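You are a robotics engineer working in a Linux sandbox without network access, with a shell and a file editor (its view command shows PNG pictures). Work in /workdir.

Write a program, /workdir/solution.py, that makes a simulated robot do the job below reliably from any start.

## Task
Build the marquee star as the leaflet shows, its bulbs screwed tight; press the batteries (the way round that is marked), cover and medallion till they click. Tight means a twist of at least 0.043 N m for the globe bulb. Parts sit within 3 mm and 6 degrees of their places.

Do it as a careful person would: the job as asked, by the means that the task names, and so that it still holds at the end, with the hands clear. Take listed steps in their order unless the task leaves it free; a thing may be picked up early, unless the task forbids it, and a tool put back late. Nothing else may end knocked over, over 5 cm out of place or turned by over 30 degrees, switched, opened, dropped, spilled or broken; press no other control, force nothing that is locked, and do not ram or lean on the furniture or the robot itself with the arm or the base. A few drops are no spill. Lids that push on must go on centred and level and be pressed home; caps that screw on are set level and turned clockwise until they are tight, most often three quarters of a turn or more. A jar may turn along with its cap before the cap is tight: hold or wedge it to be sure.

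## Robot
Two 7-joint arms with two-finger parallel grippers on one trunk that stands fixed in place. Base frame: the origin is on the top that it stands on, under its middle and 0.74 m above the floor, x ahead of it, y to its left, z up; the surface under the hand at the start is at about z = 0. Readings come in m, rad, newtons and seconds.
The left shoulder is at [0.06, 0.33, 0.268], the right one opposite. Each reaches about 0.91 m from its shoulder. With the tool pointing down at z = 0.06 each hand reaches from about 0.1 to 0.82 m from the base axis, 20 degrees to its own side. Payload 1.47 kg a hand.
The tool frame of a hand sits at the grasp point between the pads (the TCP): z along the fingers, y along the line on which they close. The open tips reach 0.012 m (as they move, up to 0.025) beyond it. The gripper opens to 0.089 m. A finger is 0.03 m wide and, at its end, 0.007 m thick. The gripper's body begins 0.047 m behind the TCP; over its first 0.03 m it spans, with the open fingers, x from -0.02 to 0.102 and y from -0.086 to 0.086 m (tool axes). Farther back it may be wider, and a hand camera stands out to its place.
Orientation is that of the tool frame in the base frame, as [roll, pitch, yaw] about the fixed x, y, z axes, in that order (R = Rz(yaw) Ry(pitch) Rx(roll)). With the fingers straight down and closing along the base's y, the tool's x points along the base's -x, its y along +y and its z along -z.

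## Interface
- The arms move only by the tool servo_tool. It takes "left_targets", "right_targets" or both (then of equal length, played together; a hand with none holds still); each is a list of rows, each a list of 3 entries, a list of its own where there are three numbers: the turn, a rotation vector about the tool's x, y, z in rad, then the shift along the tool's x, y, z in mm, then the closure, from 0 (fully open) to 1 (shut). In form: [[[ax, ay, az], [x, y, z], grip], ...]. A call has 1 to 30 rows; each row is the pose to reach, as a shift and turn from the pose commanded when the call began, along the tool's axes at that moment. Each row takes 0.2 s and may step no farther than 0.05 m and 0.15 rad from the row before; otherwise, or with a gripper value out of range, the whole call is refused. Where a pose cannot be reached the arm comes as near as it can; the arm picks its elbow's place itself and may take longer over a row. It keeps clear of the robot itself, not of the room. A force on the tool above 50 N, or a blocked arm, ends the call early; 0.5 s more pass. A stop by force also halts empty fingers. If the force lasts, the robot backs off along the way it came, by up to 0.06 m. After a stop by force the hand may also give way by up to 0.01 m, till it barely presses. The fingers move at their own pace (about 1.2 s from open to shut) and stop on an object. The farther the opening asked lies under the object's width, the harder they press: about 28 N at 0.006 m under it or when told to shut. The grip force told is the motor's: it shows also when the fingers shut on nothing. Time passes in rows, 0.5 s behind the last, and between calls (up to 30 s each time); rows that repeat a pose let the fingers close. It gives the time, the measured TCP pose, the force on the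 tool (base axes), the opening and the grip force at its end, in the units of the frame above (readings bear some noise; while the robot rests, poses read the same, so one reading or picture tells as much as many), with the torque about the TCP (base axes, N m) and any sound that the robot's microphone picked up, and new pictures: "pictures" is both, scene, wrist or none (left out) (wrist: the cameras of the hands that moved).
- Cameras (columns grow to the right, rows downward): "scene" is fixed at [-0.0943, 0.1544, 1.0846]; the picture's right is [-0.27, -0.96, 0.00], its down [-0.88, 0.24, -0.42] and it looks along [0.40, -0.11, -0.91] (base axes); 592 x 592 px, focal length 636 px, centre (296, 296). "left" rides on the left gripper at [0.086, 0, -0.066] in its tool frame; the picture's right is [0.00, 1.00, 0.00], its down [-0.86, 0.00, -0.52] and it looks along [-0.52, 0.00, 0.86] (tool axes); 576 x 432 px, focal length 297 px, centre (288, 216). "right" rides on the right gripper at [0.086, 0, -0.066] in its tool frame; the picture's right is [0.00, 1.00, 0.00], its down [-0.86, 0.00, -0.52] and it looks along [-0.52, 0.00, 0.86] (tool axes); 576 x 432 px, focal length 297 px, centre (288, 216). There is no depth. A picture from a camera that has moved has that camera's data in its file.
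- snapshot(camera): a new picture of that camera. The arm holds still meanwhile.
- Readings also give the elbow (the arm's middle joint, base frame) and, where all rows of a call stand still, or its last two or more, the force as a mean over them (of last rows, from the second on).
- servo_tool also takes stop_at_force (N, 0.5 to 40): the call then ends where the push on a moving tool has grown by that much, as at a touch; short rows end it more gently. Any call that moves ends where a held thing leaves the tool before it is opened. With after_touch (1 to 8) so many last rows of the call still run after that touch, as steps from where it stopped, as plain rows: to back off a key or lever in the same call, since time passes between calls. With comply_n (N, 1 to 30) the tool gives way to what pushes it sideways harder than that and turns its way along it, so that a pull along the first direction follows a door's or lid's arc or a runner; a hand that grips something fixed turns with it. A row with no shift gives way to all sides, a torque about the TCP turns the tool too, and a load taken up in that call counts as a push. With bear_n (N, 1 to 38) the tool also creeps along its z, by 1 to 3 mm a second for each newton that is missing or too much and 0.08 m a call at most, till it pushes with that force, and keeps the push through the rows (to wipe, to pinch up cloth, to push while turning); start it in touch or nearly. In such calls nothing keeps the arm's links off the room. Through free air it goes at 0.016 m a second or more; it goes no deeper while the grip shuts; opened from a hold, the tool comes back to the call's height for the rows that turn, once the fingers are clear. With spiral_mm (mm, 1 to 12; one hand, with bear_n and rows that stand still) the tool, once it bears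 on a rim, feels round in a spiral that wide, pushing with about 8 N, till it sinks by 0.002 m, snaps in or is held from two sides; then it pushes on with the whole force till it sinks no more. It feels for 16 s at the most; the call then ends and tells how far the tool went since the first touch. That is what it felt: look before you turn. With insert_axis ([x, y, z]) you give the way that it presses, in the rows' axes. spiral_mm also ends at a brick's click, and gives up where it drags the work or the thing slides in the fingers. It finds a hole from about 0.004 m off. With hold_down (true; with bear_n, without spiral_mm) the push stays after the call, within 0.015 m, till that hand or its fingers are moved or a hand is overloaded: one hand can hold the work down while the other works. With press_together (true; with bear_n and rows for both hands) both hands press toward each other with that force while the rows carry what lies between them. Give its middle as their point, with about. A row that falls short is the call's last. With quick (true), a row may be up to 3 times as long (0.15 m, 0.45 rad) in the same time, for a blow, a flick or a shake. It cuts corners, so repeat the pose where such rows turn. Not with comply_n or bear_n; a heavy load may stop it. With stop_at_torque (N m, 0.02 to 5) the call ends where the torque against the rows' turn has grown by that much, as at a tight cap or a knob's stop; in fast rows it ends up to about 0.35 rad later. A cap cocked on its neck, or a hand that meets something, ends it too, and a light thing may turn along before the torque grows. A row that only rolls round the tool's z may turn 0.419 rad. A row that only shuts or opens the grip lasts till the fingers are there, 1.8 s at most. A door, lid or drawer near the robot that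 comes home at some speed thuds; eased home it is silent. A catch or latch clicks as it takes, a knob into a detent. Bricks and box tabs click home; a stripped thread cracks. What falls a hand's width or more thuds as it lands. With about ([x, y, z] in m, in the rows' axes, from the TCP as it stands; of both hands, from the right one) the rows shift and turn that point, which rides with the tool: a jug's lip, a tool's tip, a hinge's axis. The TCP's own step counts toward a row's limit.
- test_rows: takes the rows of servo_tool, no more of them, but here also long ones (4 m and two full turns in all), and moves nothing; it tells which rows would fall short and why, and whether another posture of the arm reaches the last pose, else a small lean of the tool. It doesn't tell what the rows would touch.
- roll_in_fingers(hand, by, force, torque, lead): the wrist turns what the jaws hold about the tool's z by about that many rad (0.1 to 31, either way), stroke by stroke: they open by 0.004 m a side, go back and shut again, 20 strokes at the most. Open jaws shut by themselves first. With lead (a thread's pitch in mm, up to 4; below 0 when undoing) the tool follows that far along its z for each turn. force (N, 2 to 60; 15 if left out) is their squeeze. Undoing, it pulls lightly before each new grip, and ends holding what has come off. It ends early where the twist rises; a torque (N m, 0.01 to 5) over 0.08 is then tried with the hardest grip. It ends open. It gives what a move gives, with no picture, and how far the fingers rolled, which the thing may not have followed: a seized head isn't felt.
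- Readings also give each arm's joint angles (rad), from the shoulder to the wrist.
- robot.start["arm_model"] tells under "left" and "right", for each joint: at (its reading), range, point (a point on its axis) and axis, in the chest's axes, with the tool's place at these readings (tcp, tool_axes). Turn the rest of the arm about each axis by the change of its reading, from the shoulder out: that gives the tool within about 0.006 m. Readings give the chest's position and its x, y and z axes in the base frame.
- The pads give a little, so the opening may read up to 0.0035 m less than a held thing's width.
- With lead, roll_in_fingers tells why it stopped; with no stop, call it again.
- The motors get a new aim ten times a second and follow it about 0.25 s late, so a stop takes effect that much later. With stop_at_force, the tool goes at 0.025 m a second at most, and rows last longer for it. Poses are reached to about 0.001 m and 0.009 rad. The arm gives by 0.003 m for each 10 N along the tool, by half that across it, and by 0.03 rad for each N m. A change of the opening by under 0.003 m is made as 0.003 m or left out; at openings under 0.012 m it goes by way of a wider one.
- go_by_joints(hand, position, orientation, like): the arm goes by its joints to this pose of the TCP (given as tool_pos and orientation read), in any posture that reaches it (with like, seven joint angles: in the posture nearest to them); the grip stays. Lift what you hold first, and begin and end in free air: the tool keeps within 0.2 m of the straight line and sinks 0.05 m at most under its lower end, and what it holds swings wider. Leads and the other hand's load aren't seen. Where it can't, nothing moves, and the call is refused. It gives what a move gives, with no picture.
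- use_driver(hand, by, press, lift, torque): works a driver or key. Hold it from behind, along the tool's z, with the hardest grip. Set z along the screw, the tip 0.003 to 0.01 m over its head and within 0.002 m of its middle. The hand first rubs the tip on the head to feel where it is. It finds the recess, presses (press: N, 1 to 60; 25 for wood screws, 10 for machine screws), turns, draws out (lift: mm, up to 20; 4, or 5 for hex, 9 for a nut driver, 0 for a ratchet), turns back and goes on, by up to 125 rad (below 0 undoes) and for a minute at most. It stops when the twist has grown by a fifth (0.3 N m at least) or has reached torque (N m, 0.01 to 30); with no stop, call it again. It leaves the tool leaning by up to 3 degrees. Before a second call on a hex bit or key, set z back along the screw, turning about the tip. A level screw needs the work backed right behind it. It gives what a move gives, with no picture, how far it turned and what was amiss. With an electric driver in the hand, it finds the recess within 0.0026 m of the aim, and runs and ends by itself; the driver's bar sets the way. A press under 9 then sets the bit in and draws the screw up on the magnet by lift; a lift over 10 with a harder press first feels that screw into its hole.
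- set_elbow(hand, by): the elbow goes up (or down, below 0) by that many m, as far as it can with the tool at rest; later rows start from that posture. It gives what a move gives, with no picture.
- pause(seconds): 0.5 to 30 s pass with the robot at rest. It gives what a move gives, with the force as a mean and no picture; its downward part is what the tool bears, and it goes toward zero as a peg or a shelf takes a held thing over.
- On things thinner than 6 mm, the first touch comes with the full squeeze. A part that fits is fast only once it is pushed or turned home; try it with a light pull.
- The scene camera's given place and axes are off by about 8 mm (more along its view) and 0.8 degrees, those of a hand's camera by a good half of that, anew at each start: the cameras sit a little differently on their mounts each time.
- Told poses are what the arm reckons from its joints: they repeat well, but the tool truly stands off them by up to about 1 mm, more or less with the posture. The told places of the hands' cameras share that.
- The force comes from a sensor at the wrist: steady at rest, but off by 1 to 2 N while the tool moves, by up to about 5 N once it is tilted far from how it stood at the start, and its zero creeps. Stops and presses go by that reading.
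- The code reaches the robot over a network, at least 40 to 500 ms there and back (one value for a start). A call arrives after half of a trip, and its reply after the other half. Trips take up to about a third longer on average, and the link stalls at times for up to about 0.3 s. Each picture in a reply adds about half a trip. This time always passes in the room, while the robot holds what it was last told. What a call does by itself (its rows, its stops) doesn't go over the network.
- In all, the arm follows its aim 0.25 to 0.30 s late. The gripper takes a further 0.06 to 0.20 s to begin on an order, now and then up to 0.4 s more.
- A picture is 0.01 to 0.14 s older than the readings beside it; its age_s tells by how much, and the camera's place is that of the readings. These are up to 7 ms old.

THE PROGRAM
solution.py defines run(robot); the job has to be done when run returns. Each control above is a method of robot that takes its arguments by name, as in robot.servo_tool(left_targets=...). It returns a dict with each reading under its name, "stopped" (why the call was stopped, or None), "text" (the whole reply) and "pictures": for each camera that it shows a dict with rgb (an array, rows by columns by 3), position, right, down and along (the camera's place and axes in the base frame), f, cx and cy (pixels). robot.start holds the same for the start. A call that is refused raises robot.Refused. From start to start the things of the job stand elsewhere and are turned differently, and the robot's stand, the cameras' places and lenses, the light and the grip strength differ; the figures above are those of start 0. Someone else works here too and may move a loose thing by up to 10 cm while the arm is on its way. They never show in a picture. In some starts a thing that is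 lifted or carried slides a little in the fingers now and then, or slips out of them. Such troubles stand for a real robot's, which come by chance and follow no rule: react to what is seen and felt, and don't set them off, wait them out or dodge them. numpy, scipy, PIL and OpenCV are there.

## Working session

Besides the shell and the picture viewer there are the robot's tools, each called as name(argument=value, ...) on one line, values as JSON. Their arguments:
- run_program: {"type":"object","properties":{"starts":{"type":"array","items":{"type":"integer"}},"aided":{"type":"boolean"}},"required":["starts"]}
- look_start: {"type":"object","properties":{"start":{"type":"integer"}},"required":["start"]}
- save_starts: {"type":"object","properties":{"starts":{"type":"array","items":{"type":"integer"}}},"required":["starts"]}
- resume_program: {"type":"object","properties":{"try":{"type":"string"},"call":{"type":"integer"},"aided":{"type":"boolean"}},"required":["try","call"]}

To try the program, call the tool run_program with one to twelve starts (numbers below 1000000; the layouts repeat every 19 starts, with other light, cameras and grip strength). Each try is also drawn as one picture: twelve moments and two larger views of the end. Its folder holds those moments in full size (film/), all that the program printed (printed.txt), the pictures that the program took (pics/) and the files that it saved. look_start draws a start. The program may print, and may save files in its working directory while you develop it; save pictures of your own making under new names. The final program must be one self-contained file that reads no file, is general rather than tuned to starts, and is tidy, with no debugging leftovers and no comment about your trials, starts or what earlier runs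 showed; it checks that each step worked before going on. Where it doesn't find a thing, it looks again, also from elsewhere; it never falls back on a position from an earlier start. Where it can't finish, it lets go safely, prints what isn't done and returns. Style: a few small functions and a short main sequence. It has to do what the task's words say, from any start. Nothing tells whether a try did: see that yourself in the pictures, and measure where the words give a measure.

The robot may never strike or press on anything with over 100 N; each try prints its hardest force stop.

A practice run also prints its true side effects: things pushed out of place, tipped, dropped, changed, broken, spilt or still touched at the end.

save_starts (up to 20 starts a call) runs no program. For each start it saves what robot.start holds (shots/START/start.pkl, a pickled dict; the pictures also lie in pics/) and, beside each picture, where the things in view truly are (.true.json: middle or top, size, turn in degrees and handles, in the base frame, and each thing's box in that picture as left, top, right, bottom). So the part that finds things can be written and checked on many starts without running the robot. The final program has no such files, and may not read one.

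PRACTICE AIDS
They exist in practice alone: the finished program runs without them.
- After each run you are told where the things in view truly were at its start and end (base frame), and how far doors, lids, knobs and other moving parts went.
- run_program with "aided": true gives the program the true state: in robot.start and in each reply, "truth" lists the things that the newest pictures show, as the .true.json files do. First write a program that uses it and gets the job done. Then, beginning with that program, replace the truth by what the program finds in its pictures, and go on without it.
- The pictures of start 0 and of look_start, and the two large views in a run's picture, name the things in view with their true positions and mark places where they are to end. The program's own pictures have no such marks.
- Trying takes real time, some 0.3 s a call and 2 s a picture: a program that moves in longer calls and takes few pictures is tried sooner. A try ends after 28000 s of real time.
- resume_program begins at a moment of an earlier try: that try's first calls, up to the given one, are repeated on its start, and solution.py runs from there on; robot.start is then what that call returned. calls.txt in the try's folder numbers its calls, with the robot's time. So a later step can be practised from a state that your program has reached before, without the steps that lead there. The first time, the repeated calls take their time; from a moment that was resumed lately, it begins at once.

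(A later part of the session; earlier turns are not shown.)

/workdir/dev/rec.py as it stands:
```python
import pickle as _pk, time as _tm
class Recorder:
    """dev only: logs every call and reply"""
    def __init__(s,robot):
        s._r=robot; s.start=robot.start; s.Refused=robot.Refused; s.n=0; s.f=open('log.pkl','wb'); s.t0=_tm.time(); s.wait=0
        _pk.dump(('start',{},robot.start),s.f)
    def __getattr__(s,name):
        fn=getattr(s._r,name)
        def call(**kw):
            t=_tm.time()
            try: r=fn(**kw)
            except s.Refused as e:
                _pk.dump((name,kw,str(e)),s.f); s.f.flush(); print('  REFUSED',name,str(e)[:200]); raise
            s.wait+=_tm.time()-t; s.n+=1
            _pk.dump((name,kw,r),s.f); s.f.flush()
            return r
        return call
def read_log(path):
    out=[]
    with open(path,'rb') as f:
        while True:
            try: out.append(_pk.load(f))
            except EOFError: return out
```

```bash
cd /workdir && cat src/g_handling.py src/h_job.py
```

```text
# ---------------------------------------------------------------- picking and placing

HOVER = 0.07


def standing(thing):
    return slant(thing.pose) < 0.45


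def grips(thing):
    """Tool poses that grip the thing."""
    kind, stem = thing.kind, thing.pose[:3, 2]
    if kind is BULB:
        depth = shift(z=0.01 - fingertip(kind.width))
        if standing(thing):
            return combine(aimed(frame(spot(thing.pose)) @ DOWN, stem), turn(z=around(12)), depth)
        yaws = np.array([0, .26, -.26, .52, -.52, .9, -.9, 1.2, -1.2, 1.95, -1.95, 2.4, -2.4, np.pi])
        return combine(frame(spot(thing.pose)), turn(z=np.arctan2(-stem[1], -stem[0]) + yaws),
                       turn(y=(-0.25, 0, 0.25, 0.52, 0.62, 0.72)), DOWN, depth)
    tilts = np.array([0, .25, -.25, .5, -.5, .7, -.7])
    lean = (shift(z=(0.015 - 0.013 * abs(tilts)) * abs(np.sin(tilts))) @ turn(y=tilts) @ DOWN
            @ shift(x=0.013 * tilts, z=-fingertip(kind.width)))
    yaws = heading(thing.pose) + around(2 if kind in (BATTERY, COVER) else 12)
    along = (0, 0.007, -0.007, 0.014, -0.014) if kind is BATTERY else 0
    return combine(frame(spot(thing.pose) + (0, 0, kind.tips)), turn(z=yaws), shift(x=along), lean)


def seat_costs(world, arm, thing, tools):
    return rate(world, arm, tools, thing.kind.width + 0.008, [thing], shift(z=HOVER) @ tools)


def choose(world, thing, seats):
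    """The arm and the grip that best take the thing to one of the seats; None if none does."""
    poses, options = grips(thing), []
    above = poses @ shift(z=-HOVER)
    for arm in world.arms:
        costs = rate(world, arm, poses, thing.kind.width + 0.014, [thing], above)
        costs += 20 * norm((spot(poses) - spot(thing.pose))[:, :2], axis=1) + 0.5 * ~arm.is_at(above)
        options += [(costs[index], arm, poses[index]) for index in np.flatnonzero(np.isfinite(costs))]
    found = []
    for cost, arm, grip in sorted(options, key=lambda option: option[0]):
        if len(found) == 8 or any(total < cost + 0.2 for total, _ in found):
            break
        cost += seat_costs(world, arm, thing, seats @ inv(thing.pose) @ grip).min()
        if np.isfinite(cost):
            found.append((cost, (arm, grip)))
    return min(found, key=lambda entry: entry[0])[1] if found else None


def close_on(world, arm, thing, grip):
    """Goes straight in to the grip and shuts the fingers if the thing is still there; else comes back out."""
    arm.reach(grip @ shift(z=-0.045))
    free = not arm.move(grip, pace=0.005, stop_at_force=4)
    if free and recognise(world, thing, world.look(arm)) and apart(arm.pose, grips(thing)).min() < 0.005:
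        arm.set_opening(0)
        if abs(arm.width - thing.kind.width) < 0.003:
            hold = inv(arm.pose) @ thing.pose
            arm.load, arm.clicked = thing, False
            arm.gripped = arm.hold = shift(y=-hold[1, 3]) @ hold
            return True
        arm.set_opening(thing.kind.width + 0.014)
    arm.reach(grip @ shift(z=-HOVER))
    return False


def grasp(world, thing, seats):
    """Grips the thing so that it can go on to one of the seats; returns the arm, or None if there is no such grip."""
    seen = False
    for _ in range(10):
        choice = choose(world, thing, seats)
        if choice is None:
            return None
        arm, grip = choice
        arm.set_opening(thing.kind.width + 0.014)
        if seen and arm.is_at(grip @ shift(z=-HOVER)):
            if close_on(world, arm, thing, grip):
                return arm
        elif not travel(world, arm, grip @ shift(z=-HOVER), grip):
            continue
        locate(world, arm, thing)
        seen = True
    raise Setback(f"can't get a grip on the {thing.kind.name}")


def lift(arm):
    """Lifts the load clear: straight out of a hole, else back the way that the hand came."""
    start = arm.aim
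    arm.reach(shift(z=0.02) @ start, pace=0.005, stop_at_force=8)
    arm.reach(shift(z=0.02) @ start @ shift(z=-HOVER + 0.01))


def line_up(world, arm, base, seats):
    """Brings the load just over the best of the seats, which are given in the base's frame; returns that seat."""
    seat = None
    for _ in range(8):
        if seat is not None:
            tool = base.pose @ seat @ inv(arm.hold)
            if apart(shift(z=0.02) @ tool, arm.aim, 0.06) < 0.0015:
                return seat
            if arm.is_at(shift(z=spot(arm.aim)[2] - spot(tool)[2]) @ tool):
                arm.reach(shift(z=max(0.02, spot(arm.aim)[2] - spot(tool)[2])) @ tool)
                arm.reach(shift(z=0.02) @ tool, pace=0.005, stop_at_force=4)
                locate(world, arm, base)
                continue
            arm.reach(shift(z=max(0, spot(tool)[2] + HOVER - spot(arm.aim)[2])) @ arm.aim)
        tools = base.pose @ seats @ inv(arm.hold)
        seat = seats[travel_to_best(world, arm, tools, seat_costs(world, arm, arm.load, tools), HOVER)]
        locate(world, arm, base)
    raise Setback(f"can't line the {arm.load.kind.name} up")


def lower(arm, pose):
    """Lowers the load onto the pose until it touches; returns how high over it that was."""
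    tool = pose @ inv(arm.hold)
    arm.reach(shift(z=0.015) @ tool, pace=0.005, stop_at_force=3)
    arm.move(shift(z=-0.006) @ tool, pace=0.0015, stop_at_force=3)
    arm.check_load()
    arm.load.pose = arm.pose @ arm.hold
    return spot(arm.load.pose)[2] - spot(pose)[2]


def set_in(world, arm, base, seats, slack):
    """Sets the load into one of the seats; a touch more than the slack over it means that it has missed."""
    for _ in range(4):
        seat = line_up(world, arm, base, seats)
        if lower(arm, base.pose @ seat) < slack:
            return seat
        arm.rise(0.025)
    raise Setback(f"the {arm.load.kind.name} does not go into its place")


def release(arm):
    thing, arm.load = arm.load, None
    if thing.kind is not BULB:
        thing.pose = level(thing.pose, spot(thing.pose)[2])
    arm.set_opening(thing.kind.width + 0.008)
    arm.rise(0.06)


def free_spots(world, thing, rests):
    """Poses on clear parts of the table, near its middle, in which the thing touches it when it is turned so."""
    points, solid = world.on_table(0.03, (0.33, 0), 0.6, 0.07), thing.kind.solid
    others = np.vstack([world.covered, *(other.solid()[:, :3] for other in world.things if other is not thing)])
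    room = KDTree(others[:, :2]).query(points[:, :2])[0] - norm(solid[:, :3], axis=1).max()
    best = np.argsort(0.06 * norm(points - (0.33, 0, 0), axis=1) - np.minimum(room, 0.04))[:6]
    heights = np.maximum(0, (solid[:, 3] - apply(rests, solid[:, :3])[..., 2]).max(-1))
    return combine(frame(points[best]), turn(z=around(8)), shift(z=heights) @ rests)


def as_it_is(thing):
    return frame(rotvec=rotvec(thing.pose))


def set_down(world, arm, spots):
    tools = spots @ inv(arm.hold)
    lower(arm, spots[travel_to_best(world, arm, tools, seat_costs(world, arm, arm.load, tools), HOVER)])
    release(arm)


def shift_one(world, things):
    """Moves one of the things to a better spot; a bulb, if that can be done, with its stem lowered."""
    for rests in (lambda thing: turn(y=(1.97, 1.6)) if thing.kind is BULB else np.eye(4), as_it_is):
        for thing in things:
            spots = free_spots(world, thing, rests(thing))
            arm = grasp(world, thing, spots)
            if arm:
                lift(arm)
                return set_down(world, arm, spots)
    raise Setback(f"no hand can take the {things[0].kind.name}")


def fetch(world, things, seats):
    """Picks up one of the things for one of the seats; where no arm can do both, by way of a better spot."""
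    if not things:
        raise Setback("a part is missing")
    for _ in range(4):
        for thing in things:
            arm = grasp(world, thing, seats)
            if arm:
                lift(arm)
                return arm
        shift_one(world, things)
    raise Setback(f"no hand can take the {things[0].kind.name} to its place")


# ---------------------------------------------------------------- the job

ATTEMPTS = 8


def open_seats(shell, kind, turns):
    """The shell's empty seats for a kind of part, each at as many turns as the part may have there."""
    filled = np.array([(9, 9, 9), *map(spot, shell.seats(kind))])
    return combine(SEATS[kind][cdist(spot(SEATS[kind]), filled).min(1) > 0.02], turn(z=around(turns)))


def put_in(world, kind, turns, slack):
    """Lays a loose part into the shell and lets go of it; returns the arm, the part and its seat."""
    seats = open_seats(world.shell, kind, turns)
    arm = fetch(world, world.all(kind), world.shell.pose @ seats)
    part, seat = arm.load, set_in(world, arm, world.shell, seats, slack)
    release(arm)
    return arm, part, seat


def mount(world, part, seat):
    world.things.remove(part)
    world.shell.mount(part.kind, seat)
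    for arm in world.arms:
        arm.barred.clear()


def press_home(world, arm, part, seat, top):
    """Presses with shut fingers on the part's top, ever harder, until it clicks."""
    tool = frame(spot(world.shell.pose @ seat) + (0, 0, top + fingertip(0))) @ turn(z=heading(arm.aim @ DOWN)) @ DOWN
    arm.set_opening(0)
    arm.reach(shift(z=0.012) @ tool)
    arm.move(shift(z=-0.008) @ tool, pace=0.0015, stop_at_force=3)
    for force in (10, 18, 28):
        if not arm.clicked:
            arm.play(np.tile(arm.aim, (10, 1, 1)), bear_n=force)
    if arm.clicked:
        mount(world, part, seat)
    arm.rise(HOVER)
    if not arm.clicked:
        raise Setback(f"the {part.kind.name} did not click")


def fit_battery(world):
    press_home(world, *put_in(world, BATTERY, 1, 0.009), top=0.007)


def fit_cover(world):
    press_home(world, *put_in(world, COVER, 2, 0.003), top=0.016)


def fit_face(world):
    mount(world, *put_in(world, FACE, 5, 0.003)[1:])


def fit_medallion(world):
    press_home(world, *put_in(world, MEDALLION, 20, 0.012), top=0.025)


def stand_bulb(world):
    """Stands a lying bulb in the holder, where it can be taken from straight above."""
    holder, stands = world.all(HOLDER)[0], combine(STANDS, turn(z=around(12)))
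    arm = fetch(world, world.all(BULB), holder.pose @ stands)
    set_in(world, arm, holder, stands, 0.003)
    release(arm)


def free_roll(world, arm, sense):
    """How far the tool can roll on in that sense, up to 2.8 rad."""
    rolls = np.arange(1, 29) * 0.1
    gaps = hand_clearance(arm.aim @ turn(z=sense * rolls), BULB.width + 0.012,
                          np.vstack([world.obstacles(arm, world.all(BULB)), arm.pedestal + SELF_MARGIN]), world.bounds)
    blocked = (gaps < 0.002) | (abs(arm.joints[6] + arm.chain.roll_sense * sense * rolls) > 2.9)
    return rolls[blocked].min(initial=2.9) - 0.1


def turn_back(world, arm, socket):
    """Takes a new, upright grip on the bulb, as far round as there is room."""
    upright = shift(*spot(socket)[:2], spot(arm.pose)[2]) @ turn(z=heading(arm.pose @ DOWN)) @ DOWN
    arm.set_opening(BULB.width + 0.012)
    arm.aim = arm.pose
    arm.reach(upright)
    arm.play(arm.aim @ turn(z=-free_roll(world, arm, -1) * np.arange(1, 9) / 8))
    arm.set_opening(0)
    if abs(arm.width - BULB.width) > 0.003:
        raise Setback("the bulb is not in its socket")


def screw_tight(world, arm, socket, brisk):
    """Turns the bulb clockwise, briskly by that angle and then slowly, until it has sunk in and the twist is high."""
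    slack = arm.twist
    for _ in range(45):
        if free_roll(world, arm, 1) < 0.7:
            turn_back(world, arm, socket)
        angles = np.arange(0.14, min(free_roll(world, arm, 1), brisk), 0.14) if brisk > 0.5 else np.arange(1, 28) * 0.025
        start = arm.pose
        arm.play(socket @ turn(z=angles) @ inv(socket) @ arm.aim, bear_n=3, stop_at_torque=0.08)
        brisk -= heading(inv(start) @ arm.pose)
        if abs(arm.twist - slack) > 0.07 and spot(arm.pose @ arm.hold)[2] < spot(socket)[2]:
            return
    raise Setback("the bulb does not get tight")


def fit_bulb(world):
    shell, seats = world.shell, open_seats(world.shell, BULB, 12)
    begun = [bulb for bulb in world.all(BULB) if norm(spot(shell.pose @ seats) - spot(bulb.pose), axis=1).min() < 0.007]
    arm = grasp(world, begun[0], begun[0].pose[None]) if begun else None
    if not begun:
        if not any(map(standing, world.all(BULB))):
            stand_bulb(world)
        arm = fetch(world, list(filter(standing, world.all(BULB))), shell.pose @ seats)
        set_in(world, arm, shell, shift(z=0.0035) @ seats, 0.003)
    elif arm is None:
        raise Setback("no hand can take the bulb in the socket")
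    bulb, arm.load = arm.load, None
    seat = seats[norm(spot(shell.pose @ seats) - spot(bulb.pose), axis=1).argmin()]
    screw_tight(world, arm, frame(spot(shell.pose @ seat)) @ DOWN, 0 if begun else 16)
    mount(world, bulb, shift(z=-0.0035) @ seat)
    arm.set_opening(BULB.width + 0.012)
    arm.rise(HOVER)


def clear_hands(world):
    """Puts down what a hand still holds, and raises the hands."""
    for arm in world.arms:
        if not arm.holds():
            arm.load = None
            arm.set_opening(min(FULL_OPENING, max(arm.opening, arm.width + 0.008)))
        arm.move(shift(z=np.clip(0.17 - spot(arm.pose)[2], 0, 0.12)) @ arm.aim, pace=0.005, stop_at_force=10)
        if arm.load:
            set_down(world, arm, free_spots(world, arm.load, as_it_is(arm.load)))


STEPS = {BATTERY: fit_battery, COVER: fit_cover, FACE: fit_face, BULB: fit_bulb, MEDALLION: fit_medallion}


def still_to_do(world):
    return [kind for kind in SEATS for _ in SEATS[kind][len(world.shell.seats(kind)) if world.shell else 0:]]


def run(robot):
    world, stations, failures = World(robot), SURVEY, []
    for arm in world.arms:
        arm.move(shift(z=max(0, 0.36 - spot(arm.pose)[2])) @ arm.pose)
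    while still_to_do(world) and failures.count(len(still_to_do(world))) < ATTEMPTS:
        try:
            clear_hands(world)
            survey(world, stations)
            for kind in still_to_do(world):
                STEPS[kind](world)
        except (Setback, robot.Refused) as trouble:
            print("Setback:", trouble)
            stations = SURVEY + SECOND_LOOK
            failures.append(len(still_to_do(world)))
    clear_hands(world)
    print("Not done:", ", ".join(kind.name for kind in still_to_do(world)) or "nothing")
```

```bash
cd /workdir && cat dev/hooks.py; cat tmp/d.sh; cat tmp/c.py; cat tmp/v.py; cat tmp/sub.py
```

```text
# dev only: logging
import os as _os, traceback as _tb
_src=open('/workdir/dev/lib.py').read()
exec(open('/workdir/dev/rec.py').read()); exec(_src[_src.index('np.set_print'):]); exec(open('/workdir/dev/replay.py').read())
_log=open('dev.txt','w'); _S={'truth':[],'n':0,'t':0,'pic':0}
def say(*a): print('%3d %4.0f'%(_S['n'],_S['t']),*a,file=_log,flush=True)
_print=print
class Rec2(Recorder):
    def __getattr__(s,name):
        f=Recorder.__getattr__(s,name)
        def call(**kw):
            try: r=f(**kw)
            except s.Refused as e: say('REFUSED',name,str(e)[:300]); raise
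            _S['n']=s.n; _S['t']=r.get('time',_S['t'])
            if name=='snapshot': _S['truth']=r.get('truth',[]); _S['pic']=s.n
            elif name=='test_rows':
                if 'short' in r['text']: say('SHORT',r['text'][:160])
            else:
                h=kw.get('hand') or ('left' if 'left_targets' in kw else 'right'); heard=[l for l in r['text'].split('\n') if l.startswith('heard')]
                if r['stopped'] or heard or 'bear_n' in kw:
                    say('   ',h[0],{k:v for k,v in kw.items() if k.startswith(('stop','bear'))} or name,'z %.1f w %.1f'%(r[h+'_tool_pos'][2]*1000,r[h+'_gripper_width']*1000),'F',*r[h+'_wrist_force'],'Tz',r[h+'_wrist_torque'][2],'q7 %.2f'%r[h+'_joint angles'][6],(r['stopped'] or '').replace('stopped in ','')[:75],*heard)
            return r
        return call
def _wrap(name,after=None,before=None):
    f=globals()[name]
    def g(*a,**k):
        b=before(*a,**k) if before else None
        try: r=f(*a,**k)
        except Setback as e:
            if not getattr(e,'told',0): e.told=1; say('SETBACK in',name,':',e)
            raise
        if after: after(r,b,*a,**k)
        return r
    globals()[name]=g
_fe=fit_edges
def fit_edges(*a,**k):
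    r=_fe(*a,**k); _S['sup']=r[1]; return r
def _pic(tag,view,kind,pose): cv2.imwrite('v%03d_%s.jpg'%(_S['pic'],tag),overlay(view,[(kind,pose)],2))
def _sup(view,kind,pose): return _fe([view],kind,lambda c:[inv(view.camera)@pose],[1],(2,))[1]
def _rec(r,b,w,th,v):
    _pic(th.kind.name,v,th.kind,th.pose); say('  see',th.kind.name,r,'sup %.2f'%_sup(v,th.kind,th.pose),show(th.pose),'moved %.1f'%(1000*apart(b,th.pose)),'err',fmt(err(_S['truth'],th.kind,th.pose)))
_wrap('recognise',_rec,lambda w,th,v:th.pose)
def _mh(r,b,arm,v):
    k=arm.load.kind; _pic('held',v,k,arm.load.pose); d=nudge_of(b,arm.hold)
    say('  hold',k.name,'sup %.2f'%_sup(v,k,arm.load.pose),'change',d,'err',fmt(err(_S['truth'],k,arm.load.pose)))
def nudge_of(a,b): return np.r_[(spot(b)-spot(a))*1000,np.degrees(rotvec(b@inv(a)))]
_wrap('measure_hold',_mh,lambda arm,v:arm.hold)
_wrap('choose',lambda r,b,w,th,s:say('choose',th.kind.name,show(th.pose)[:3],r and (r[0].name,'tilt %.0f'%np.degrees(slant(r[1]))),'%.1fs'%(_tm.process_time()-b)),lambda *a:_tm.process_time())
_wrap('lower',lambda r,b,arm,pose:say('  lower: over seat %.1f'%(r*1000)))
_wrap('close_on',lambda r,b,w,arm,th,g:say('  gripped' if r else '  NO GRIP','w %.1f'%(arm.width*1000)))
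_wrap('calibrate',lambda r,b,w,arm:say('calibrated',arm.name,'%.2f'%_S['sup'],show(w.shell.pose)))
_wrap('find_parts',lambda r,b,w,v:say('parts',r,'; '.join(t.kind.name+' '+' '.join('%.0f'%x for x in spot(t.pose)*1000) for t in w.things)))
_wrap('travel',lambda r,b,w,a,p,k:r or say('NO TRAVEL',a.name,show(k),len(a.barred)))
_wrap('mount',lambda r,b,w,p,s:say('MOUNTED',p.kind.name))
for _n in ('survey','clear_hands','shift_one','stand_bulb',*(f.__name__ for f in STEPS.values())):
    _wrap(_n,None,lambda *a,_n=_n:say('==',_n))
STEPS={k:globals()[f.__name__] for k,f in STEPS.items()}
_run=run
def run(robot):
    r=Rec2(robot)
    try: _run(r)
    except Exception: say(_tb.format_exc()); raise
    say('END real %.0f cpu %.0f'%(_tm.time()-r.t0,_tm.process_time()))
ATTEMPTS=2
#!/bin/bash
# compact log
sed -e 's/ row [0-9]* ([a-z]* hand): the \([a-z]*\) .*/ STOP \1/' -e "s/[{}']//g" -e 's/stop_at_//g' -e 's/  */ /g' -e 's/-0\. /0 /g' -e 's/ 0\. / 0 /g' -e 's/ True//' runs/$1/dev.txt | awk -v a=${2:-0} -v b=${3:-99999} '$1>=a && $1<=b' | cut -c1-150
import sys,numpy as np
exec(open('/workdir/dev/rec.py').read())
np.set_printoptions(precision=2,suppress=True,linewidth=200)
L=read_log('/workdir/runs/%s/log.pkl'%sys.argv[1]); n=0
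a,b=int(sys.argv[2]),int(sys.argv[3])
for name,kw,r in L[1:]:
    if not isinstance(r,str): n+=1
    if a<=n<=b:
        if isinstance(r,str): print('REF',name,{k:(np.round(v,3) if k!='hand' else v) for k,v in kw.items()},r); continue
        if name=='snapshot': print(n,'snap'); continue
        h=kw.get('hand') or ('left' if 'left_targets' in kw else 'right'); t=kw.get(h+'_targets')
        std=('time','left_','right_','chest','right joints','left joints')
        print(n,h[0],name[:5],(len(t),np.r_[t[-1][0],t[-1][1],t[-1][2]].round(2).tolist()) if t else '',(np.array(r[h+'_tool_pos'])*1000).round(1).tolist(),'w',r[h+'_gripper_width'],'q',np.round(r[h+'_joint angles'],2).tolist(),*[l[:200] for l in r['text'].split('\n') if not l.startswith(std)])
import cv2,numpy as np,sys,glob
# v.py cols scale run:call[:tag] ...
cols,sc=int(sys.argv[1]),float(sys.argv[2]); ims=[]
for a in sys.argv[3:]:
    p=a.split(':'); f=sorted(glob.glob('/workdir/runs/%s/v%03d_%s*.jpg'%(p[0],int(p[1]),p[2] if len(p)>2 else '')))[0]
    im=cv2.imread(f)
    if sc>0: im=im[230:760,290:860]
    im=cv2.resize(im,None,fx=abs(sc),fy=abs(sc),interpolation=3); cv2.putText(im,a,(4,16),0,.5,(0,255,255),1); ims.append(im)
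ims+=[ims[0]*0]*(-len(ims)%cols)
cv2.imwrite('/workdir/tmp/m.png',np.vstack([np.hstack(ims[k:k+cols]) for k in range(0,len(ims),cols)]))
def sub(f,a,b):
    f='/workdir/'+f
    s=open(f).read(); assert s.count(a)==1,(f,s.count(a),a); open(f,'w').write(s.replace(a,b))
def between_(f,a,b,new):
    f='/workdir/'+f
    s=open(f).read(); i=s.index(a); j=s.index(b,i) if b else len(s); open(f,'w').write(s[:i]+new+s[j:])
```

```bash
cd /workdir; ls runs | tail -12; bash tmp/d.sh 013_start2 | cut -c1-135 | head -150
```

```text
011_start2
011_start4
011_start6
012_start1
013_start0
013_start1
013_start2
013_start3
013_start4
013_start5
013_start6
013_start7
 2 3 == clear_hands
 6 6 == survey
 46 52 calibrated right 1.00 [294.1 238.8 0 0. 0 98.9]
 64 78 calibrated left 1.00 [293.5 238.8 0 0. 0 99.1]
 64 78 parts leaflet 493 317 0; shell 294 239 0; face 228 562 0; holder 331 -55 0; battery rest 199 27 0; battery 177 24 11; battery 22
 64 78 == fit_battery
 64 78 choose battery [176.6 23.6 11. ] (right, tilt 0) 0.5s
 71 113 see battery sup 0.81 [177.8 23.9 11. 0 0. -80.7] moved 1.6 err 0/0/0
 71 113 choose battery [177.8 23.9 11. ] (right, tilt 0) 0.7s
 74 118 see battery sup 0.72 [177.8 23.8 11. 0 0. -80.9] moved 0.1 err 0/0/0
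 75 120 gripped w 13.5
 80 126 hold battery sup 0.91 change [-0.6 0.5 1.3 0 -0.1 -0.1] err 1/-1/-0
 80 126 see shell sup 1.00 [294.1 238.9 0 0. 0 98.9] moved 0.6 err 1/0/-0
 83 130 hold battery sup 0.95 change [ 1.4 -0.2 -1.7 0 1.1 -0.2] err 1/1/0
 83 130 see shell sup 0.50 [294.4 238.6 0 0. 0 98.9] moved 0.3 err 1/0/-0
 86 132 hold battery sup 0.95 change [-0.3 0.3 -0.2 0 0 0 ] err 1/1/0
 86 132 see shell sup 0.48 [294.3 238.8 0 0. 0 98.9] moved 0.1 err 1/0/-0
 88 137 r force: 3 z 38.7 w 13.5 F 0.1 0.3 0.0 Tz 0.01 q7 -2.12 STOP force
 88 137 lower: over seat 0.5
 93 145 r force: 3 z 48.5 w 0.0 F 0.1 0.2 0.4 Tz 0.01 q7 -2.11 STOP force
 94 147 r bear_n: 10 z 43.8 w 0.0 F -1.0 -2.9 10.1 Tz 0.01 q7 -2.11 heard: snap
 94 147 MOUNTED battery
 95 148 == fit_battery
 95 148 choose battery [223.4 31.3 11. ] (right, tilt 0) 1.1s
 99 153 see battery sup 0.88 [222.8 31. 11. 0 0. 98.7] moved 1.7 err 0/0/-0
 99 153 choose battery [222.8 31. 11. ] (right, tilt 0) 0.5s
102 158 see battery sup 0.75 [222.8 30.8 11. 0 0. 99.2] moved 0.3 err 0/0/0
103 160 gripped w 14.1
108 165 hold battery sup 0.74 change [ 0.4 -0.5 -0.9 0 1.5 0.6] err 0/0/-0
108 165 see shell sup 1.00 [294.6 238.9 0 0. 0 98.9] moved 0.3 err 1/0/-0
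111 170 hold battery sup 0.93 change [-0.2 0.4 0.3 0 -1. 0 ] err 0/0/-0
111 170 see shell sup 0.69 [294.4 238.7 0 0. 0 98.9] moved 0.3 err 1/0/-0
113 174 r force: 3 z 38.6 w 13.5 F 0.6 0.8 -0.5 Tz 0.01 q7 1.03 STOP force
113 174 lower: over seat 0.2
118 182 r force: 3 z 48.8 w 0.0 F 0.1 0.2 0.7 Tz 0.02 q7 1.03 STOP force
119 184 r bear_n: 10 z 43.6 w 0.0 F -1.1 -2.7 10.5 Tz 0.01 q7 1.04 heard: snap
119 184 MOUNTED battery
120 186 == fit_cover
120 186 choose cover [204.1 -95.4 0 ] (right, tilt 0) 0.3s
124 190 see cover sup 0.91 [203.7 -95.4 0 0. 0 146.6] moved 0.4 err 0/0/-0
124 190 choose cover [203.7 -95.4 0 ] (right, tilt 0) 0.2s
127 195 see cover sup 0.59 [203.7 -95.2 0 0. 0 146.6] moved 0.2 err 0/0/-0
128 197 gripped w 57.6
133 205 hold cover sup 1.00 change [ 0.3 0.4 0.9 0 -0.3 0.1] err 1/-1/-0
133 205 see shell sup 1.00 [294.3 238.8 0 0. 0 99. ] moved 0.2 err 1/0/0
136 210 hold cover sup 1.00 change [ 0.2 0.3 -0.1 -0.3 -0.2 -0.1] err 0/-1/-0
136 210 see shell sup 0.53 [294.4 238.9 0 0. 0 99. ] moved 0.2 err 1/0/0
138 214 r force: 3 z 36.8 w 57.6 F 0.2 0.0 1.0 Tz 0.01 q7 -2.13 STOP force
138 214 lower: over seat -1.0
143 222 r force: 3 z 50.1 w 0.0 F 0.4 0.2 0.8 Tz 0.02 q7 -2.11 STOP force
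144 225 r bear_n: 10 z 49.7 w 0.0 F -0.9 -3.1 9.9 Tz 0.02 q7 -2.11 
145 228 r bear_n: 18 z 48.5 w 0.0 F -2.0 -5.8 17.8 Tz 0.02 q7 -2.10 heard: snap
145 228 MOUNTED cover
146 229 == fit_face
146 229 choose face [228. 562.3 0 ] (left, tilt 0) 1.2s
154 243 see face sup 1.00 [229.8 562.5 0 0. 0 -2.2] moved 1.8 err 0/-1/-0
154 243 choose face [229.8 562.5 0 ] (left, tilt 0) 0.5s
157 248 see face sup 0.99 [229.5 562.6 0 0. 0 -2.2] moved 0.3 err 0/-0/-0
158 250 gripped w 26.1
164 257 hold face sup 0.97 change [-1. -0.5 -0.2 -0.1 -0.1 0 ] err 1/1/0
164 257 see shell sup 1.00 [294.5 240.9 0 0. 0 99.2] moved 2.0 err 1/0/0
167 261 hold face sup 0.95 change [ 0.1 -0.1 0.1 0 0 0.1] err 0/1/0
167 261 see shell sup 0.84 [294.7 241.2 0 0. 0 99.2] moved 0.4 err 1/0/0
169 264 l force: 3 z 66.5 w 26.1 F -0.3 -0.1 -0.7 Tz 0.0 q7 0.29 STOP force
169 264 lower: over seat 8.0
174 268 hold face sup 0.97 change [-0.2 -0.2 0 0 0 -0.1] err 0/0/0
174 268 see shell sup 1.00 [294.4 240.7 0 0. 0 99.2] moved 0.6 err 1/0/0
177 272 hold face sup 0.98 change [ 0.1 0.4 -0.2 0 0.1 0.1] err 1/1/0
177 272 see shell sup 0.64 [294.5 241. 0 0. 0 99.1] moved 0.4 err 1/-0/0
179 277 l force: 3 z 58.6 w 26.1 F -0.4 -0.5 -0.1 Tz 0.0 q7 0.29 STOP force
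179 277 lower: over seat 0.3
181 279 MOUNTED face
181 279 == fit_bulb
181 279 == stand_bulb
181 279 choose bulb [ 83.3 -191.9 20.6] None 0.7s
181 279 choose bulb [ 29.1 123.7 21.5] None 0.6s
181 279 choose bulb [ 438.7 -103.3 19.6] (right, tilt 30) 4.4s
189 298 see bulb sup 0.88 [ 439.2 -103.2 18.9 180. 68.5 127.7] moved 1.2 err 1/-1/-158/1
189 298 choose bulb [ 439.2 -103.2 18.9] (right, tilt 30) 4.2s
192 307 see bulb sup 0.90 [ 439.1 -103.4 19. -180. 68.1 127.9] moved 0.3 err 1/-1/-158/1
193 309 gripped w 39.3
198 317 hold bulb sup 0.86 change [ 0.6 0.1 0.4 0.4 0.3 -0.3] err 1/-0/0/-1
198 317 see holder sup 1.00 [332.3 -55.3 0 0. 0 89.9] moved 1.2 err 0/-1/180
201 321 hold bulb sup 0.84 change [ 0.1 -0.1 -0.2 0 -0.2 0 ] err 1/-0/0/-1
201 321 see holder sup 0.97 [332.3 -55.4 0 0. 0 90. ] moved 0.1 err 0/-1/180
203 325 r force: 3 z 57.5 w 39.3 F 0.2 -0.2 0.8 Tz -0.02 q7 -0.47 STOP force
203 325 lower: over seat -0.1
205 328 choose bulb [ 302.1 -121.3 45.9] (right, tilt 0) 0.2s
209 333 see bulb sup 0.94 [ 301.8 -120.6 45. 180. 0 180. ] moved 62.8 err 0/-1/0/0
209 333 choose bulb [ 301.8 -120.6 45. ] (right, tilt 0) 0.4s
212 337 see bulb sup 0.74 [ 301.8 -120.7 45.5 180. 0 180. ] moved 0.5 err 0/-0/0/0
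213 339 gripped w 39.6
218 344 hold bulb sup 0.85 change [-0.4 -0.1 -0.3 1.2 1.2 0 ] err 1/-1/0/1
218 344 see shell sup 1.00 [294.8 240.3 0 0. 0 98.9] moved 0.8 err 0/0/-0
221 350 hold bulb sup 0.88 change [ 0.2 0.4 0.4 -0.4 -0.8 0 ] err 1/-1/0/-0
221 350 see shell sup 1.00 [294.7 240. 0 0. 0 99. ] moved 0.3 err 0/0/-0
223 354 r force: 3 z 82.5 w 39.6 F 0.4 0.4 1.2 Tz 0.02 q7 2.06 STOP force
223 354 lower: over seat -1.0
224 356 r bear_n: 3, torque: 0.08 z 82.3 w 39.6 F 0.1 -0.9 3.0 Tz 0.01 q7 2.72 
229 367 r bear_n: 3, torque: 0.08 z 81.1 w 39.6 F 0.3 -1.0 3.3 Tz 0.01 q7 2.62 
234 377 r bear_n: 3, torque: 0.08 z 80.6 w 39.6 F -0.9 -0.6 2.7 Tz 0.01 q7 2.49 
239 387 r bear_n: 3, torque: 0.08 z 80.0 w 39.6 F 0.0 0.0 4.0 Tz 0.01 q7 2.37 
244 398 r bear_n: 3, torque: 0.08 z 78.6 w 39.3 F -0.8 -1.7 4.4 Tz 0.02 q7 2.23 
249 409 r bear_n: 3, torque: 0.08 z 77.7 w 38.4 F 0.2 0.9 3.4 Tz 0.03 q7 2.11 
250 411 r bear_n: 3, torque: 0.08 z 77.5 w 38.4 F 0.2 0.9 3.4 Tz 0.03 q7 2.63 
255 420 r bear_n: 3, torque: 0.08 z 77.2 w 39.3 F 0.4 0.0 2.6 Tz 0.03 q7 1.33 
256 426 r bear_n: 3, torque: 0.08 z 76.9 w 39.3 F 0.6 -0.4 2.9 Tz 0.02 q7 1.95 
257 432 r bear_n: 3, torque: 0.08 z 76.8 w 39.3 F -0.4 -0.1 2.9 Tz 0.03 q7 2.58 
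262 444 r bear_n: 3, torque: 0.08 z 76.9 w 39.6 F 0.8 -0.3 2.9 Tz 0.02 q7 0.62 
263 451 r bear_n: 3, torque: 0.08 z 76.6 w 39.6 F 0.6 0.5 1.0 Tz 0.08 q7 1.24 
264 453 r bear_n: 3, torque: 0.08 z 76.4 w 39.6 F -0.1 1.1 1.1 Tz -0.07 q7 1.39 STOP torque
264 453 MOUNTED bulb
266 456 == fit_bulb
266 456 == stand_bulb
266 456 choose bulb [ 83.3 -191.9 20.6] None 0.6s
266 456 choose bulb [ 29.1 123.7 21.5] None 0.5s
266 456 choose bulb [ 201.4 -187.5 20.6] (left, tilt 41) 2.3s
275 471 see bulb sup 0.85 [ 200.3 -186.6 18.4 180. 66.3 170.7] moved 4.2 err 2/-2/-158/-1
275 471 choose bulb [ 200.3 -186.6 18.4] (left, tilt 36) 2.2s
278 478 see bulb sup 0.93 [ 200.5 -186.7 18.7 -180. 67.7 171.3] moved 0.9 err 2/-1/-158/1
279 480 gripped w 38.1
287 490 hold bulb sup 0.89 change [ 1.5 0.2 0.4 0.8 0.4 -0.4] err 1/-1/0/-0
287 490 see holder sup 0.26 [330.8 -55.2 0 0. 0 90.1] moved 1.6 err 1/-0/-180
290 494 hold bulb sup 0.95 change [-0.5 0 0.8 0.1 0.1 0 ] err 0/-1/0/-1
290 494 see holder sup 0.18 [330.8 -54.9 0 0. 0 90.1] moved 0.3 err 1/-0/-180
292 499 l force: 3 z 58.4 w 38.1 F 0.0 -0.5 1.7 Tz 0.01 q7 -1.37 STOP force
292 499 lower: over seat -0.9
294 502 choose bulb [ 301.2 -121.3 45.1] (right, tilt 0) 0.3s
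303 515 see bulb sup 1.00 [ 301.9 -120.3 44.7 180. 0.1 52.1] moved 27.3 err 1/-1/0/0
303 515 choose bulb [ 301.9 -120.3 44.7] (right, tilt 0) 0.3s
306 519 see bulb sup 0.73 [ 301.7 -120.7 44.9 180. 0 0. ] moved 27.3 err 0/-1/0/0
307 521 gripped w 38.4
312 527 hold bulb sup 0.86 change [ 0.8 -0.3 -0.6 0.1 0.8 0 ] err 0/-0/0/0
312 527 see shell sup 1.00 [295.3 239.6 0 0. 0 97.7] moved 0.9 err 1/0/-0
315 531 hold bulb sup 0.89 change [-0.3 -0.2 0.1 0.6 2.3 0 ] err 0/-1/0/1
315 531 see shell sup 0.92 [295.1 239.7 0 0. 0 97.7] moved 0.2 err 1/0/-0
318 534 hold bulb sup 0.79 change [ 0.1 0 0 -0.2 -2.1 0 ] err 0/-1/0/-1
318 534 see shell sup 0.93 [295.2 239.6 0 0. 0 97.7] moved 0.2 err 1/0/-0
321 536 hold bulb sup 0.88 change [ 0.3 0 -0.1 0.2 2. 0 ] err 1/-0/0/1
321 536 see shell sup 0.92 [295.2 239.8 0 0. 0 97.7] moved 0.2 err 1/0/-0
324 538 hold bulb sup 0.74 change [-0.3 0.2 0.1 -0.5 -2.3 0 ] err 0/0/0/-1
324 538 see shell sup 0.94 [295.2 239.5 0 0. 0 97.7] moved 0.3 err 1/-0/-0
327 540 hold bulb sup 0.89 change [-0.1 -0.1 0 0.4 2.3 0 ] err 1/0/0/1
327 540 see shell sup 0.97 [295.1 239.7 0 0. 0 97.7] moved 0.2 err 1/0/-0
330 543 hold bulb sup 0.86 change [ 0 0.2 0.1 0 -2.1 0 ] err 1/-0/0/-1
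330 543 see shell sup 0.87 [295.2 239.5 0 0. 0 97.7] moved 0.2 err 1/0/-0
333 545 hold bulb sup 0.86 change [-0.1 -0.2 0.1 -0.6 -0.7 0 ] err 1/-1/0/-0
333 545 see shell sup 0.89 [295.1 239.6 0 0. 0 97.7] moved 0.1 err 1/-0/-0
333 545 SETBACK in fit_bulb : cant line the bulb up
333 545 == clear_hands
```

```bash
cd /workdir && bash tmp/d.sh 013_start2 333 | cut -c1-135 | grep -v "^[0-9]* [0-9]* see shell" | head -90; grep -n "over seat\|SETBACK" runs/013_start*/dev.txt | cut -c10-120
```

```text
333 545 hold bulb sup 0.86 change [-0.1 -0.2 0.1 -0.6 -0.7 0 ] err 1/-1/0/-0
333 545 SETBACK in fit_bulb : cant line the bulb up
333 545 == clear_hands
340 562 r force: 3 z 53.1 w 38.4 F 0.4 0.3 0.8 Tz 0.02 q7 -2.33 STOP force
340 562 lower: over seat -1.8
342 564 == survey
387 618 parts leaflet 493 317 0; shell 298 239 0; holder 331 -55 0; battery rest 199 27 0; medallion 97 -110 0; bulb 83 -192 20; bulb 3
387 618 == fit_bulb
387 618 choose bulb [259.9 176. 60.1] (right, tilt 8) 0.5s
392 653 see bulb sup 1.00 [ 261. 176.5 61.1 -180. 6.3 165.4] moved 5.7 err 1/0/0/6
392 653 choose bulb [261. 176.5 61.1] (right, tilt 6) 0.4s
395 657 see bulb sup 0.58 [261.3 176.5 60.6 180. 5.1 162.9] moved 1.6 err 1/-0/0/5
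396 659 gripped w 39.6
401 664 hold bulb sup 0.64 change [-2.1 0 1.5 4.3 1.9 -0.1] err 6/-2/-77/-21
404 667 hold bulb sup 0.71 change [ 0.8 0.6 0.3 -6.1 -0.4 0.3] err 6/-4/178/-26
409 675 hold bulb sup 0.45 change [ 0.2 -0.7 -1.3 1.9 -2.8 0 ] err 9/-6/-15/-57
412 680 hold bulb sup 0.43 change [ 1.1 0.2 -0.2 -0.1 0.1 0 ] err 9/-5/-4/-57
412 680 SETBACK in fit_bulb : the shell is not where it was
412 680 == clear_hands
418 691 r force: 3 z 119.6 w 38.7 F -0.2 0.5 -4.8 Tz 0.03 q7 2.32 STOP force
418 691 SETBACK in lower : the right hand did not get there: stopped in STOP force
418 691 Traceback (most recent call last):
start0/dev.txt:17: 80  142   lower: over seat 0.3
start0/dev.txt:38:119  204   lower: over seat 1.0
start0/dev.txt:53:144  246   lower: over seat -0.9
start0/dev.txt:68:169  291   lower: over seat 0.3
start0/dev.txt:82:192  334   lower: over seat -0.2
start0/dev.txt:104:233  390 SETBACK in fit_bulb : can't line the bulb up
start0/dev.txt:107:240  406   lower: over seat -0.8
start0/dev.txt:121:311  532 SETBACK in stand_bulb : the bulb is not where it was
start1/dev.txt:28: 95  155 SETBACK in fit_battery : can't line the battery up
start1/dev.txt:33:100  171   lower: over seat 0.4
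start1/dev.txt:47:167  288   lower: over seat 0.8
start1/dev.txt:62:198  334   lower: over seat -0.7
start1/dev.txt:74:220  369 SETBACK in fit_cover : the right arm can't get there
start1/dev.txt:77:230  389   lower: over seat 0.1
start1/dev.txt:97:313  541   lower: over seat -1.4
start1/dev.txt:113:345  595   lower: over seat 0.2
start1/dev.txt:126:365  624   lower: over seat -1.3
start1/dev.txt:184:478  826 SETBACK in stand_bulb : can't line the bulb up
start1/dev.txt:187:485  840   lower: over seat -1.1
start1/dev.txt:204:562  983 SETBACK in lower : the right hand did not get there: stopped in row 8 (right hand):
start1/dev.txt:207:568  993 SETBACK in lower : the right hand did not get there: stopped in row 5 (right hand):
start2/dev.txt:19: 88  137   lower: over seat 0.5
start2/dev.txt:34:113  174   lower: over seat 0.2
start2/dev.txt:49:138  214   lower: over seat -1.0
start2/dev.txt:65:169  264   lower: over seat 8.0
start2/dev.txt:71:179  277   lower: over seat 0.3
start2/dev.txt:87:203  325   lower: over seat -0.1
start2/dev.txt:98:223  354   lower: over seat -1.0
start2/dev.txt:127:292  499   lower: over seat -0.9
start2/dev.txt:149:333  545 SETBACK in fit_bulb : can't line the bulb up
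start2/dev.txt:152:340  562   lower: over seat -1.8
start2/dev.txt:169:412  680 SETBACK in fit_bulb : the shell is not where it was
start2/dev.txt:172:418  691 SETBACK in lower : the right hand did not get there: stopped in row 4 (right hand):
start3/dev.txt:23: 92  139   lower: over seat 0.4
start3/dev.txt:41:123  179   lower: over seat 0.2
start3/dev.txt:58:156  221   lower: over seat 12.0
start3/dev.txt:66:168  232   lower: over seat 12.2
start3/dev.txt:74:180  244   lower: over seat 12.1
start3/dev.txt:80:189  253   lower: over seat 11.7
start3/dev.txt:81:190  254 SETBACK in fit_cover : the cover does not go into its place
start3/dev.txt:86:197  268   lower: over seat 3.1
start3/dev.txt:100:271  386   lower: over seat -1.3
start3/dev.txt:137:339  481 SETBACK in measure_hold : can't make out the face in the fingers
start3/dev.txt:139:342  488 SETBACK in clear_hands : the right arm can't get there
start3/dev.txt:141:345  491 SETBACK in clear_hands : the right arm can't get there
start4/dev.txt:23: 92  165   lower: over seat 0.4
start4/dev.txt:76:127  235 SETBACK in shift_one : the right arm can't get there
start4/dev.txt:95:130  248 SETBACK in clear_hands : the right arm can't get there
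start4/dev.txt:97:133  260 SETBACK in clear_hands : the right arm can't get there
start5/dev.txt:19: 86  135   lower: over seat 0.5
start5/dev.txt:34:111  172   lower: over seat -0.3
start5/dev.txt:45:119  186 SETBACK in shift_one : no hand can take the cover
start5/dev.txt:54:174  259 SETBACK in shift_one : no hand can take the cover
start6/dev.txt:17: 85  134   lower: over seat 7.9
start6/dev.txt:34:115  174   lower: over seat 1.6
start6/dev.txt:49:145  222   lower: over seat -0.1
start6/dev.txt:65:175  269   lower: over seat 13.8
start6/dev.txt:71:184  282   lower: over seat 0.2
start6/dev.txt:85:207  327   lower: over seat -0.1
start6/dev.txt:100:233  361   lower: over seat -0.8
start6/dev.txt:160:332  538   lower: over seat -0.1
start6/dev.txt:182:374  589 SETBACK in fit_bulb : can't line the bulb up
start6/dev.txt:185:381  606   lower: over seat -1.6
start6/dev.txt:199:439  710 SETBACK in stand_bulb : the right arm can't get there
start6/dev.txt:202:445  719 SETBACK in lower : the right hand did not get there: stopped in row 4 (right hand):
start7/dev.txt:19: 88  135   lower: over seat 1.0
start7/dev.txt:37:123  185   lower: over seat 0.5
start7/dev.txt:46:130  197 SETBACK in shift_one : no hand can take the cover
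start7/dev.txt:55:183  261 SETBACK in shift_one : no hand can take the cover
```

```bash
cd /workdir && grep -h "REFUSED" runs/013_start*/dev.txt | cut -c10-330 | sort | uniq -c | sort -rn | head -5; grep -c REFUSED runs/013_start*/dev.txt; bash tmp/d.sh 013_start4 93 128 | cut -c1-135 | head -30; python tmp/c.py 013_start4 108 116 | cut -c1-260 | head -16
```

```text
     30 REFUSED go_by_joints it found no way there; nothing moved
runs/013_start0/dev.txt:0
runs/013_start1/dev.txt:2
runs/013_start2/dev.txt:0
runs/013_start3/dev.txt:1
runs/013_start4/dev.txt:25
runs/013_start5/dev.txt:0
runs/013_start6/dev.txt:2
runs/013_start7/dev.txt:0
 97 174 r force: 3 z 48.3 w 0.0 F 0.2 0.1 0.3 Tz 0.0 q7 -1.80 STOP force
 98 177 r bear_n: 10 z 43.6 w 0.0 F -1.6 -1.9 9.7 Tz 0.0 q7 -1.80 heard: snap
 98 177 MOUNTED battery
 99 178 == fit_battery
 99 178 choose battery [144.2 -43.5 11. ] None 0.3s
 99 178 == shift_one
 99 178 choose battery [144.2 -43.5 11. ] (left, tilt 29) 0.6s
104 190 REFUSED go_by_joints it found no way there; nothing moved
104 190 NO TRAVEL left [ 138.3 -63. 35.9 -180. 28.6 -106.8] 1
104 190 choose battery [144.2 -43.5 11. ] (right, tilt 40) 0.5s
113 206 see battery sup 0.81 [ 145.3 -44.7 11. 0 0. -100.2] moved 3.9 err 1/0/-0
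113 206 choose battery [145.3 -44.7 11. ] (right, tilt 29) 1.1s
120 219 see battery sup 0.76 [ 145.4 -44.4 11. 0 0. -100. ] moved 0.4 err 1/0/0
120 219 choose battery [145.4 -44.4 11. ] (right, tilt 29) 1.6s
123 226 see battery sup 0.82 [145.3 -44.7 11. 0 0. -99.9] moved 0.3 err 1/0/0
124 228 gripped w 14.0
126 232 REFUSED go_by_joints it found no way there; nothing moved
126 232 NO TRAVEL right [279.4 -9.4 31.7 180. 28.7 -45. ] 1
126 232 NO TRAVEL right [309.4 -9.4 31.7 180. 28.7 -45. ] 1
126 232 REFUSED go_by_joints it found no way there; nothing moved
126 232 NO TRAVEL right [279.4 20.6 31.7 180. 28.7 -45. ] 2
126 232 REFUSED go_by_joints it found no way there; nothing moved
126 232 NO TRAVEL right [339.4 -9.4 31.7 180. 28.7 -45. ] 3
126 232 REFUSED go_by_joints it found no way there; nothing moved
126 232 NO TRAVEL right [309.4 20.6 31.7 180. 28.7 -45. ] 4
127 235 REFUSED go_by_joints it found no way there; nothing moved
127 235 NO TRAVEL right [ 256.7 0 31.7 180. 28.7 -180. ] 5
127 235 REFUSED go_by_joints it found no way there; nothing moved
127 235 NO TRAVEL right [313.3 0 31.7 180. 28.7 0 ] 6
127 235 REFUSED go_by_joints it found no way there; nothing moved
108 l go_by  [510.4, 113.0, 821.8] w 0.028 q [0.54, 0.0, -0.09, 0.8, 0.0, 1.2, 1.04]
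109 r go_by  [403.7, -91.6, 315.5] w 0.028 q [0.65, -0.2, -0.04, 2.0, -0.01, 1.35, -2.34]
110 r go_by  [163.3, 22.6, 129.3] w 0.028 q [0.61, 0.48, 0.77, 1.88, -0.22, 1.62, -2.88]
111 r go_by  [163.9, 21.6, 88.3] w 0.028 q [0.63, 0.56, 0.74, 1.91, -0.27, 1.54, -2.88]Traceback (most recent call last):
  File "/workdir/tmp/c.py", line 13, in <module>
    print(n,h[0],name[:5],(len(t),np.r_[t[-1][0],t[-1][1],t[-1][2]].round(2).tolist()) if t else '',(np.array(r[h+'_tool_pos'])*1000).round(1).tolist(),'w',r[h+'_gripper_width'],'q',np.round(r[h+'_joint angles'],2).tolist(),*[l[:200] for l in r['text'].split('\n') if not l.startswith(std)])
                                                                                                              ~^^^^^^^^^^^^^^^
KeyError: 'right_tool_pos'
```

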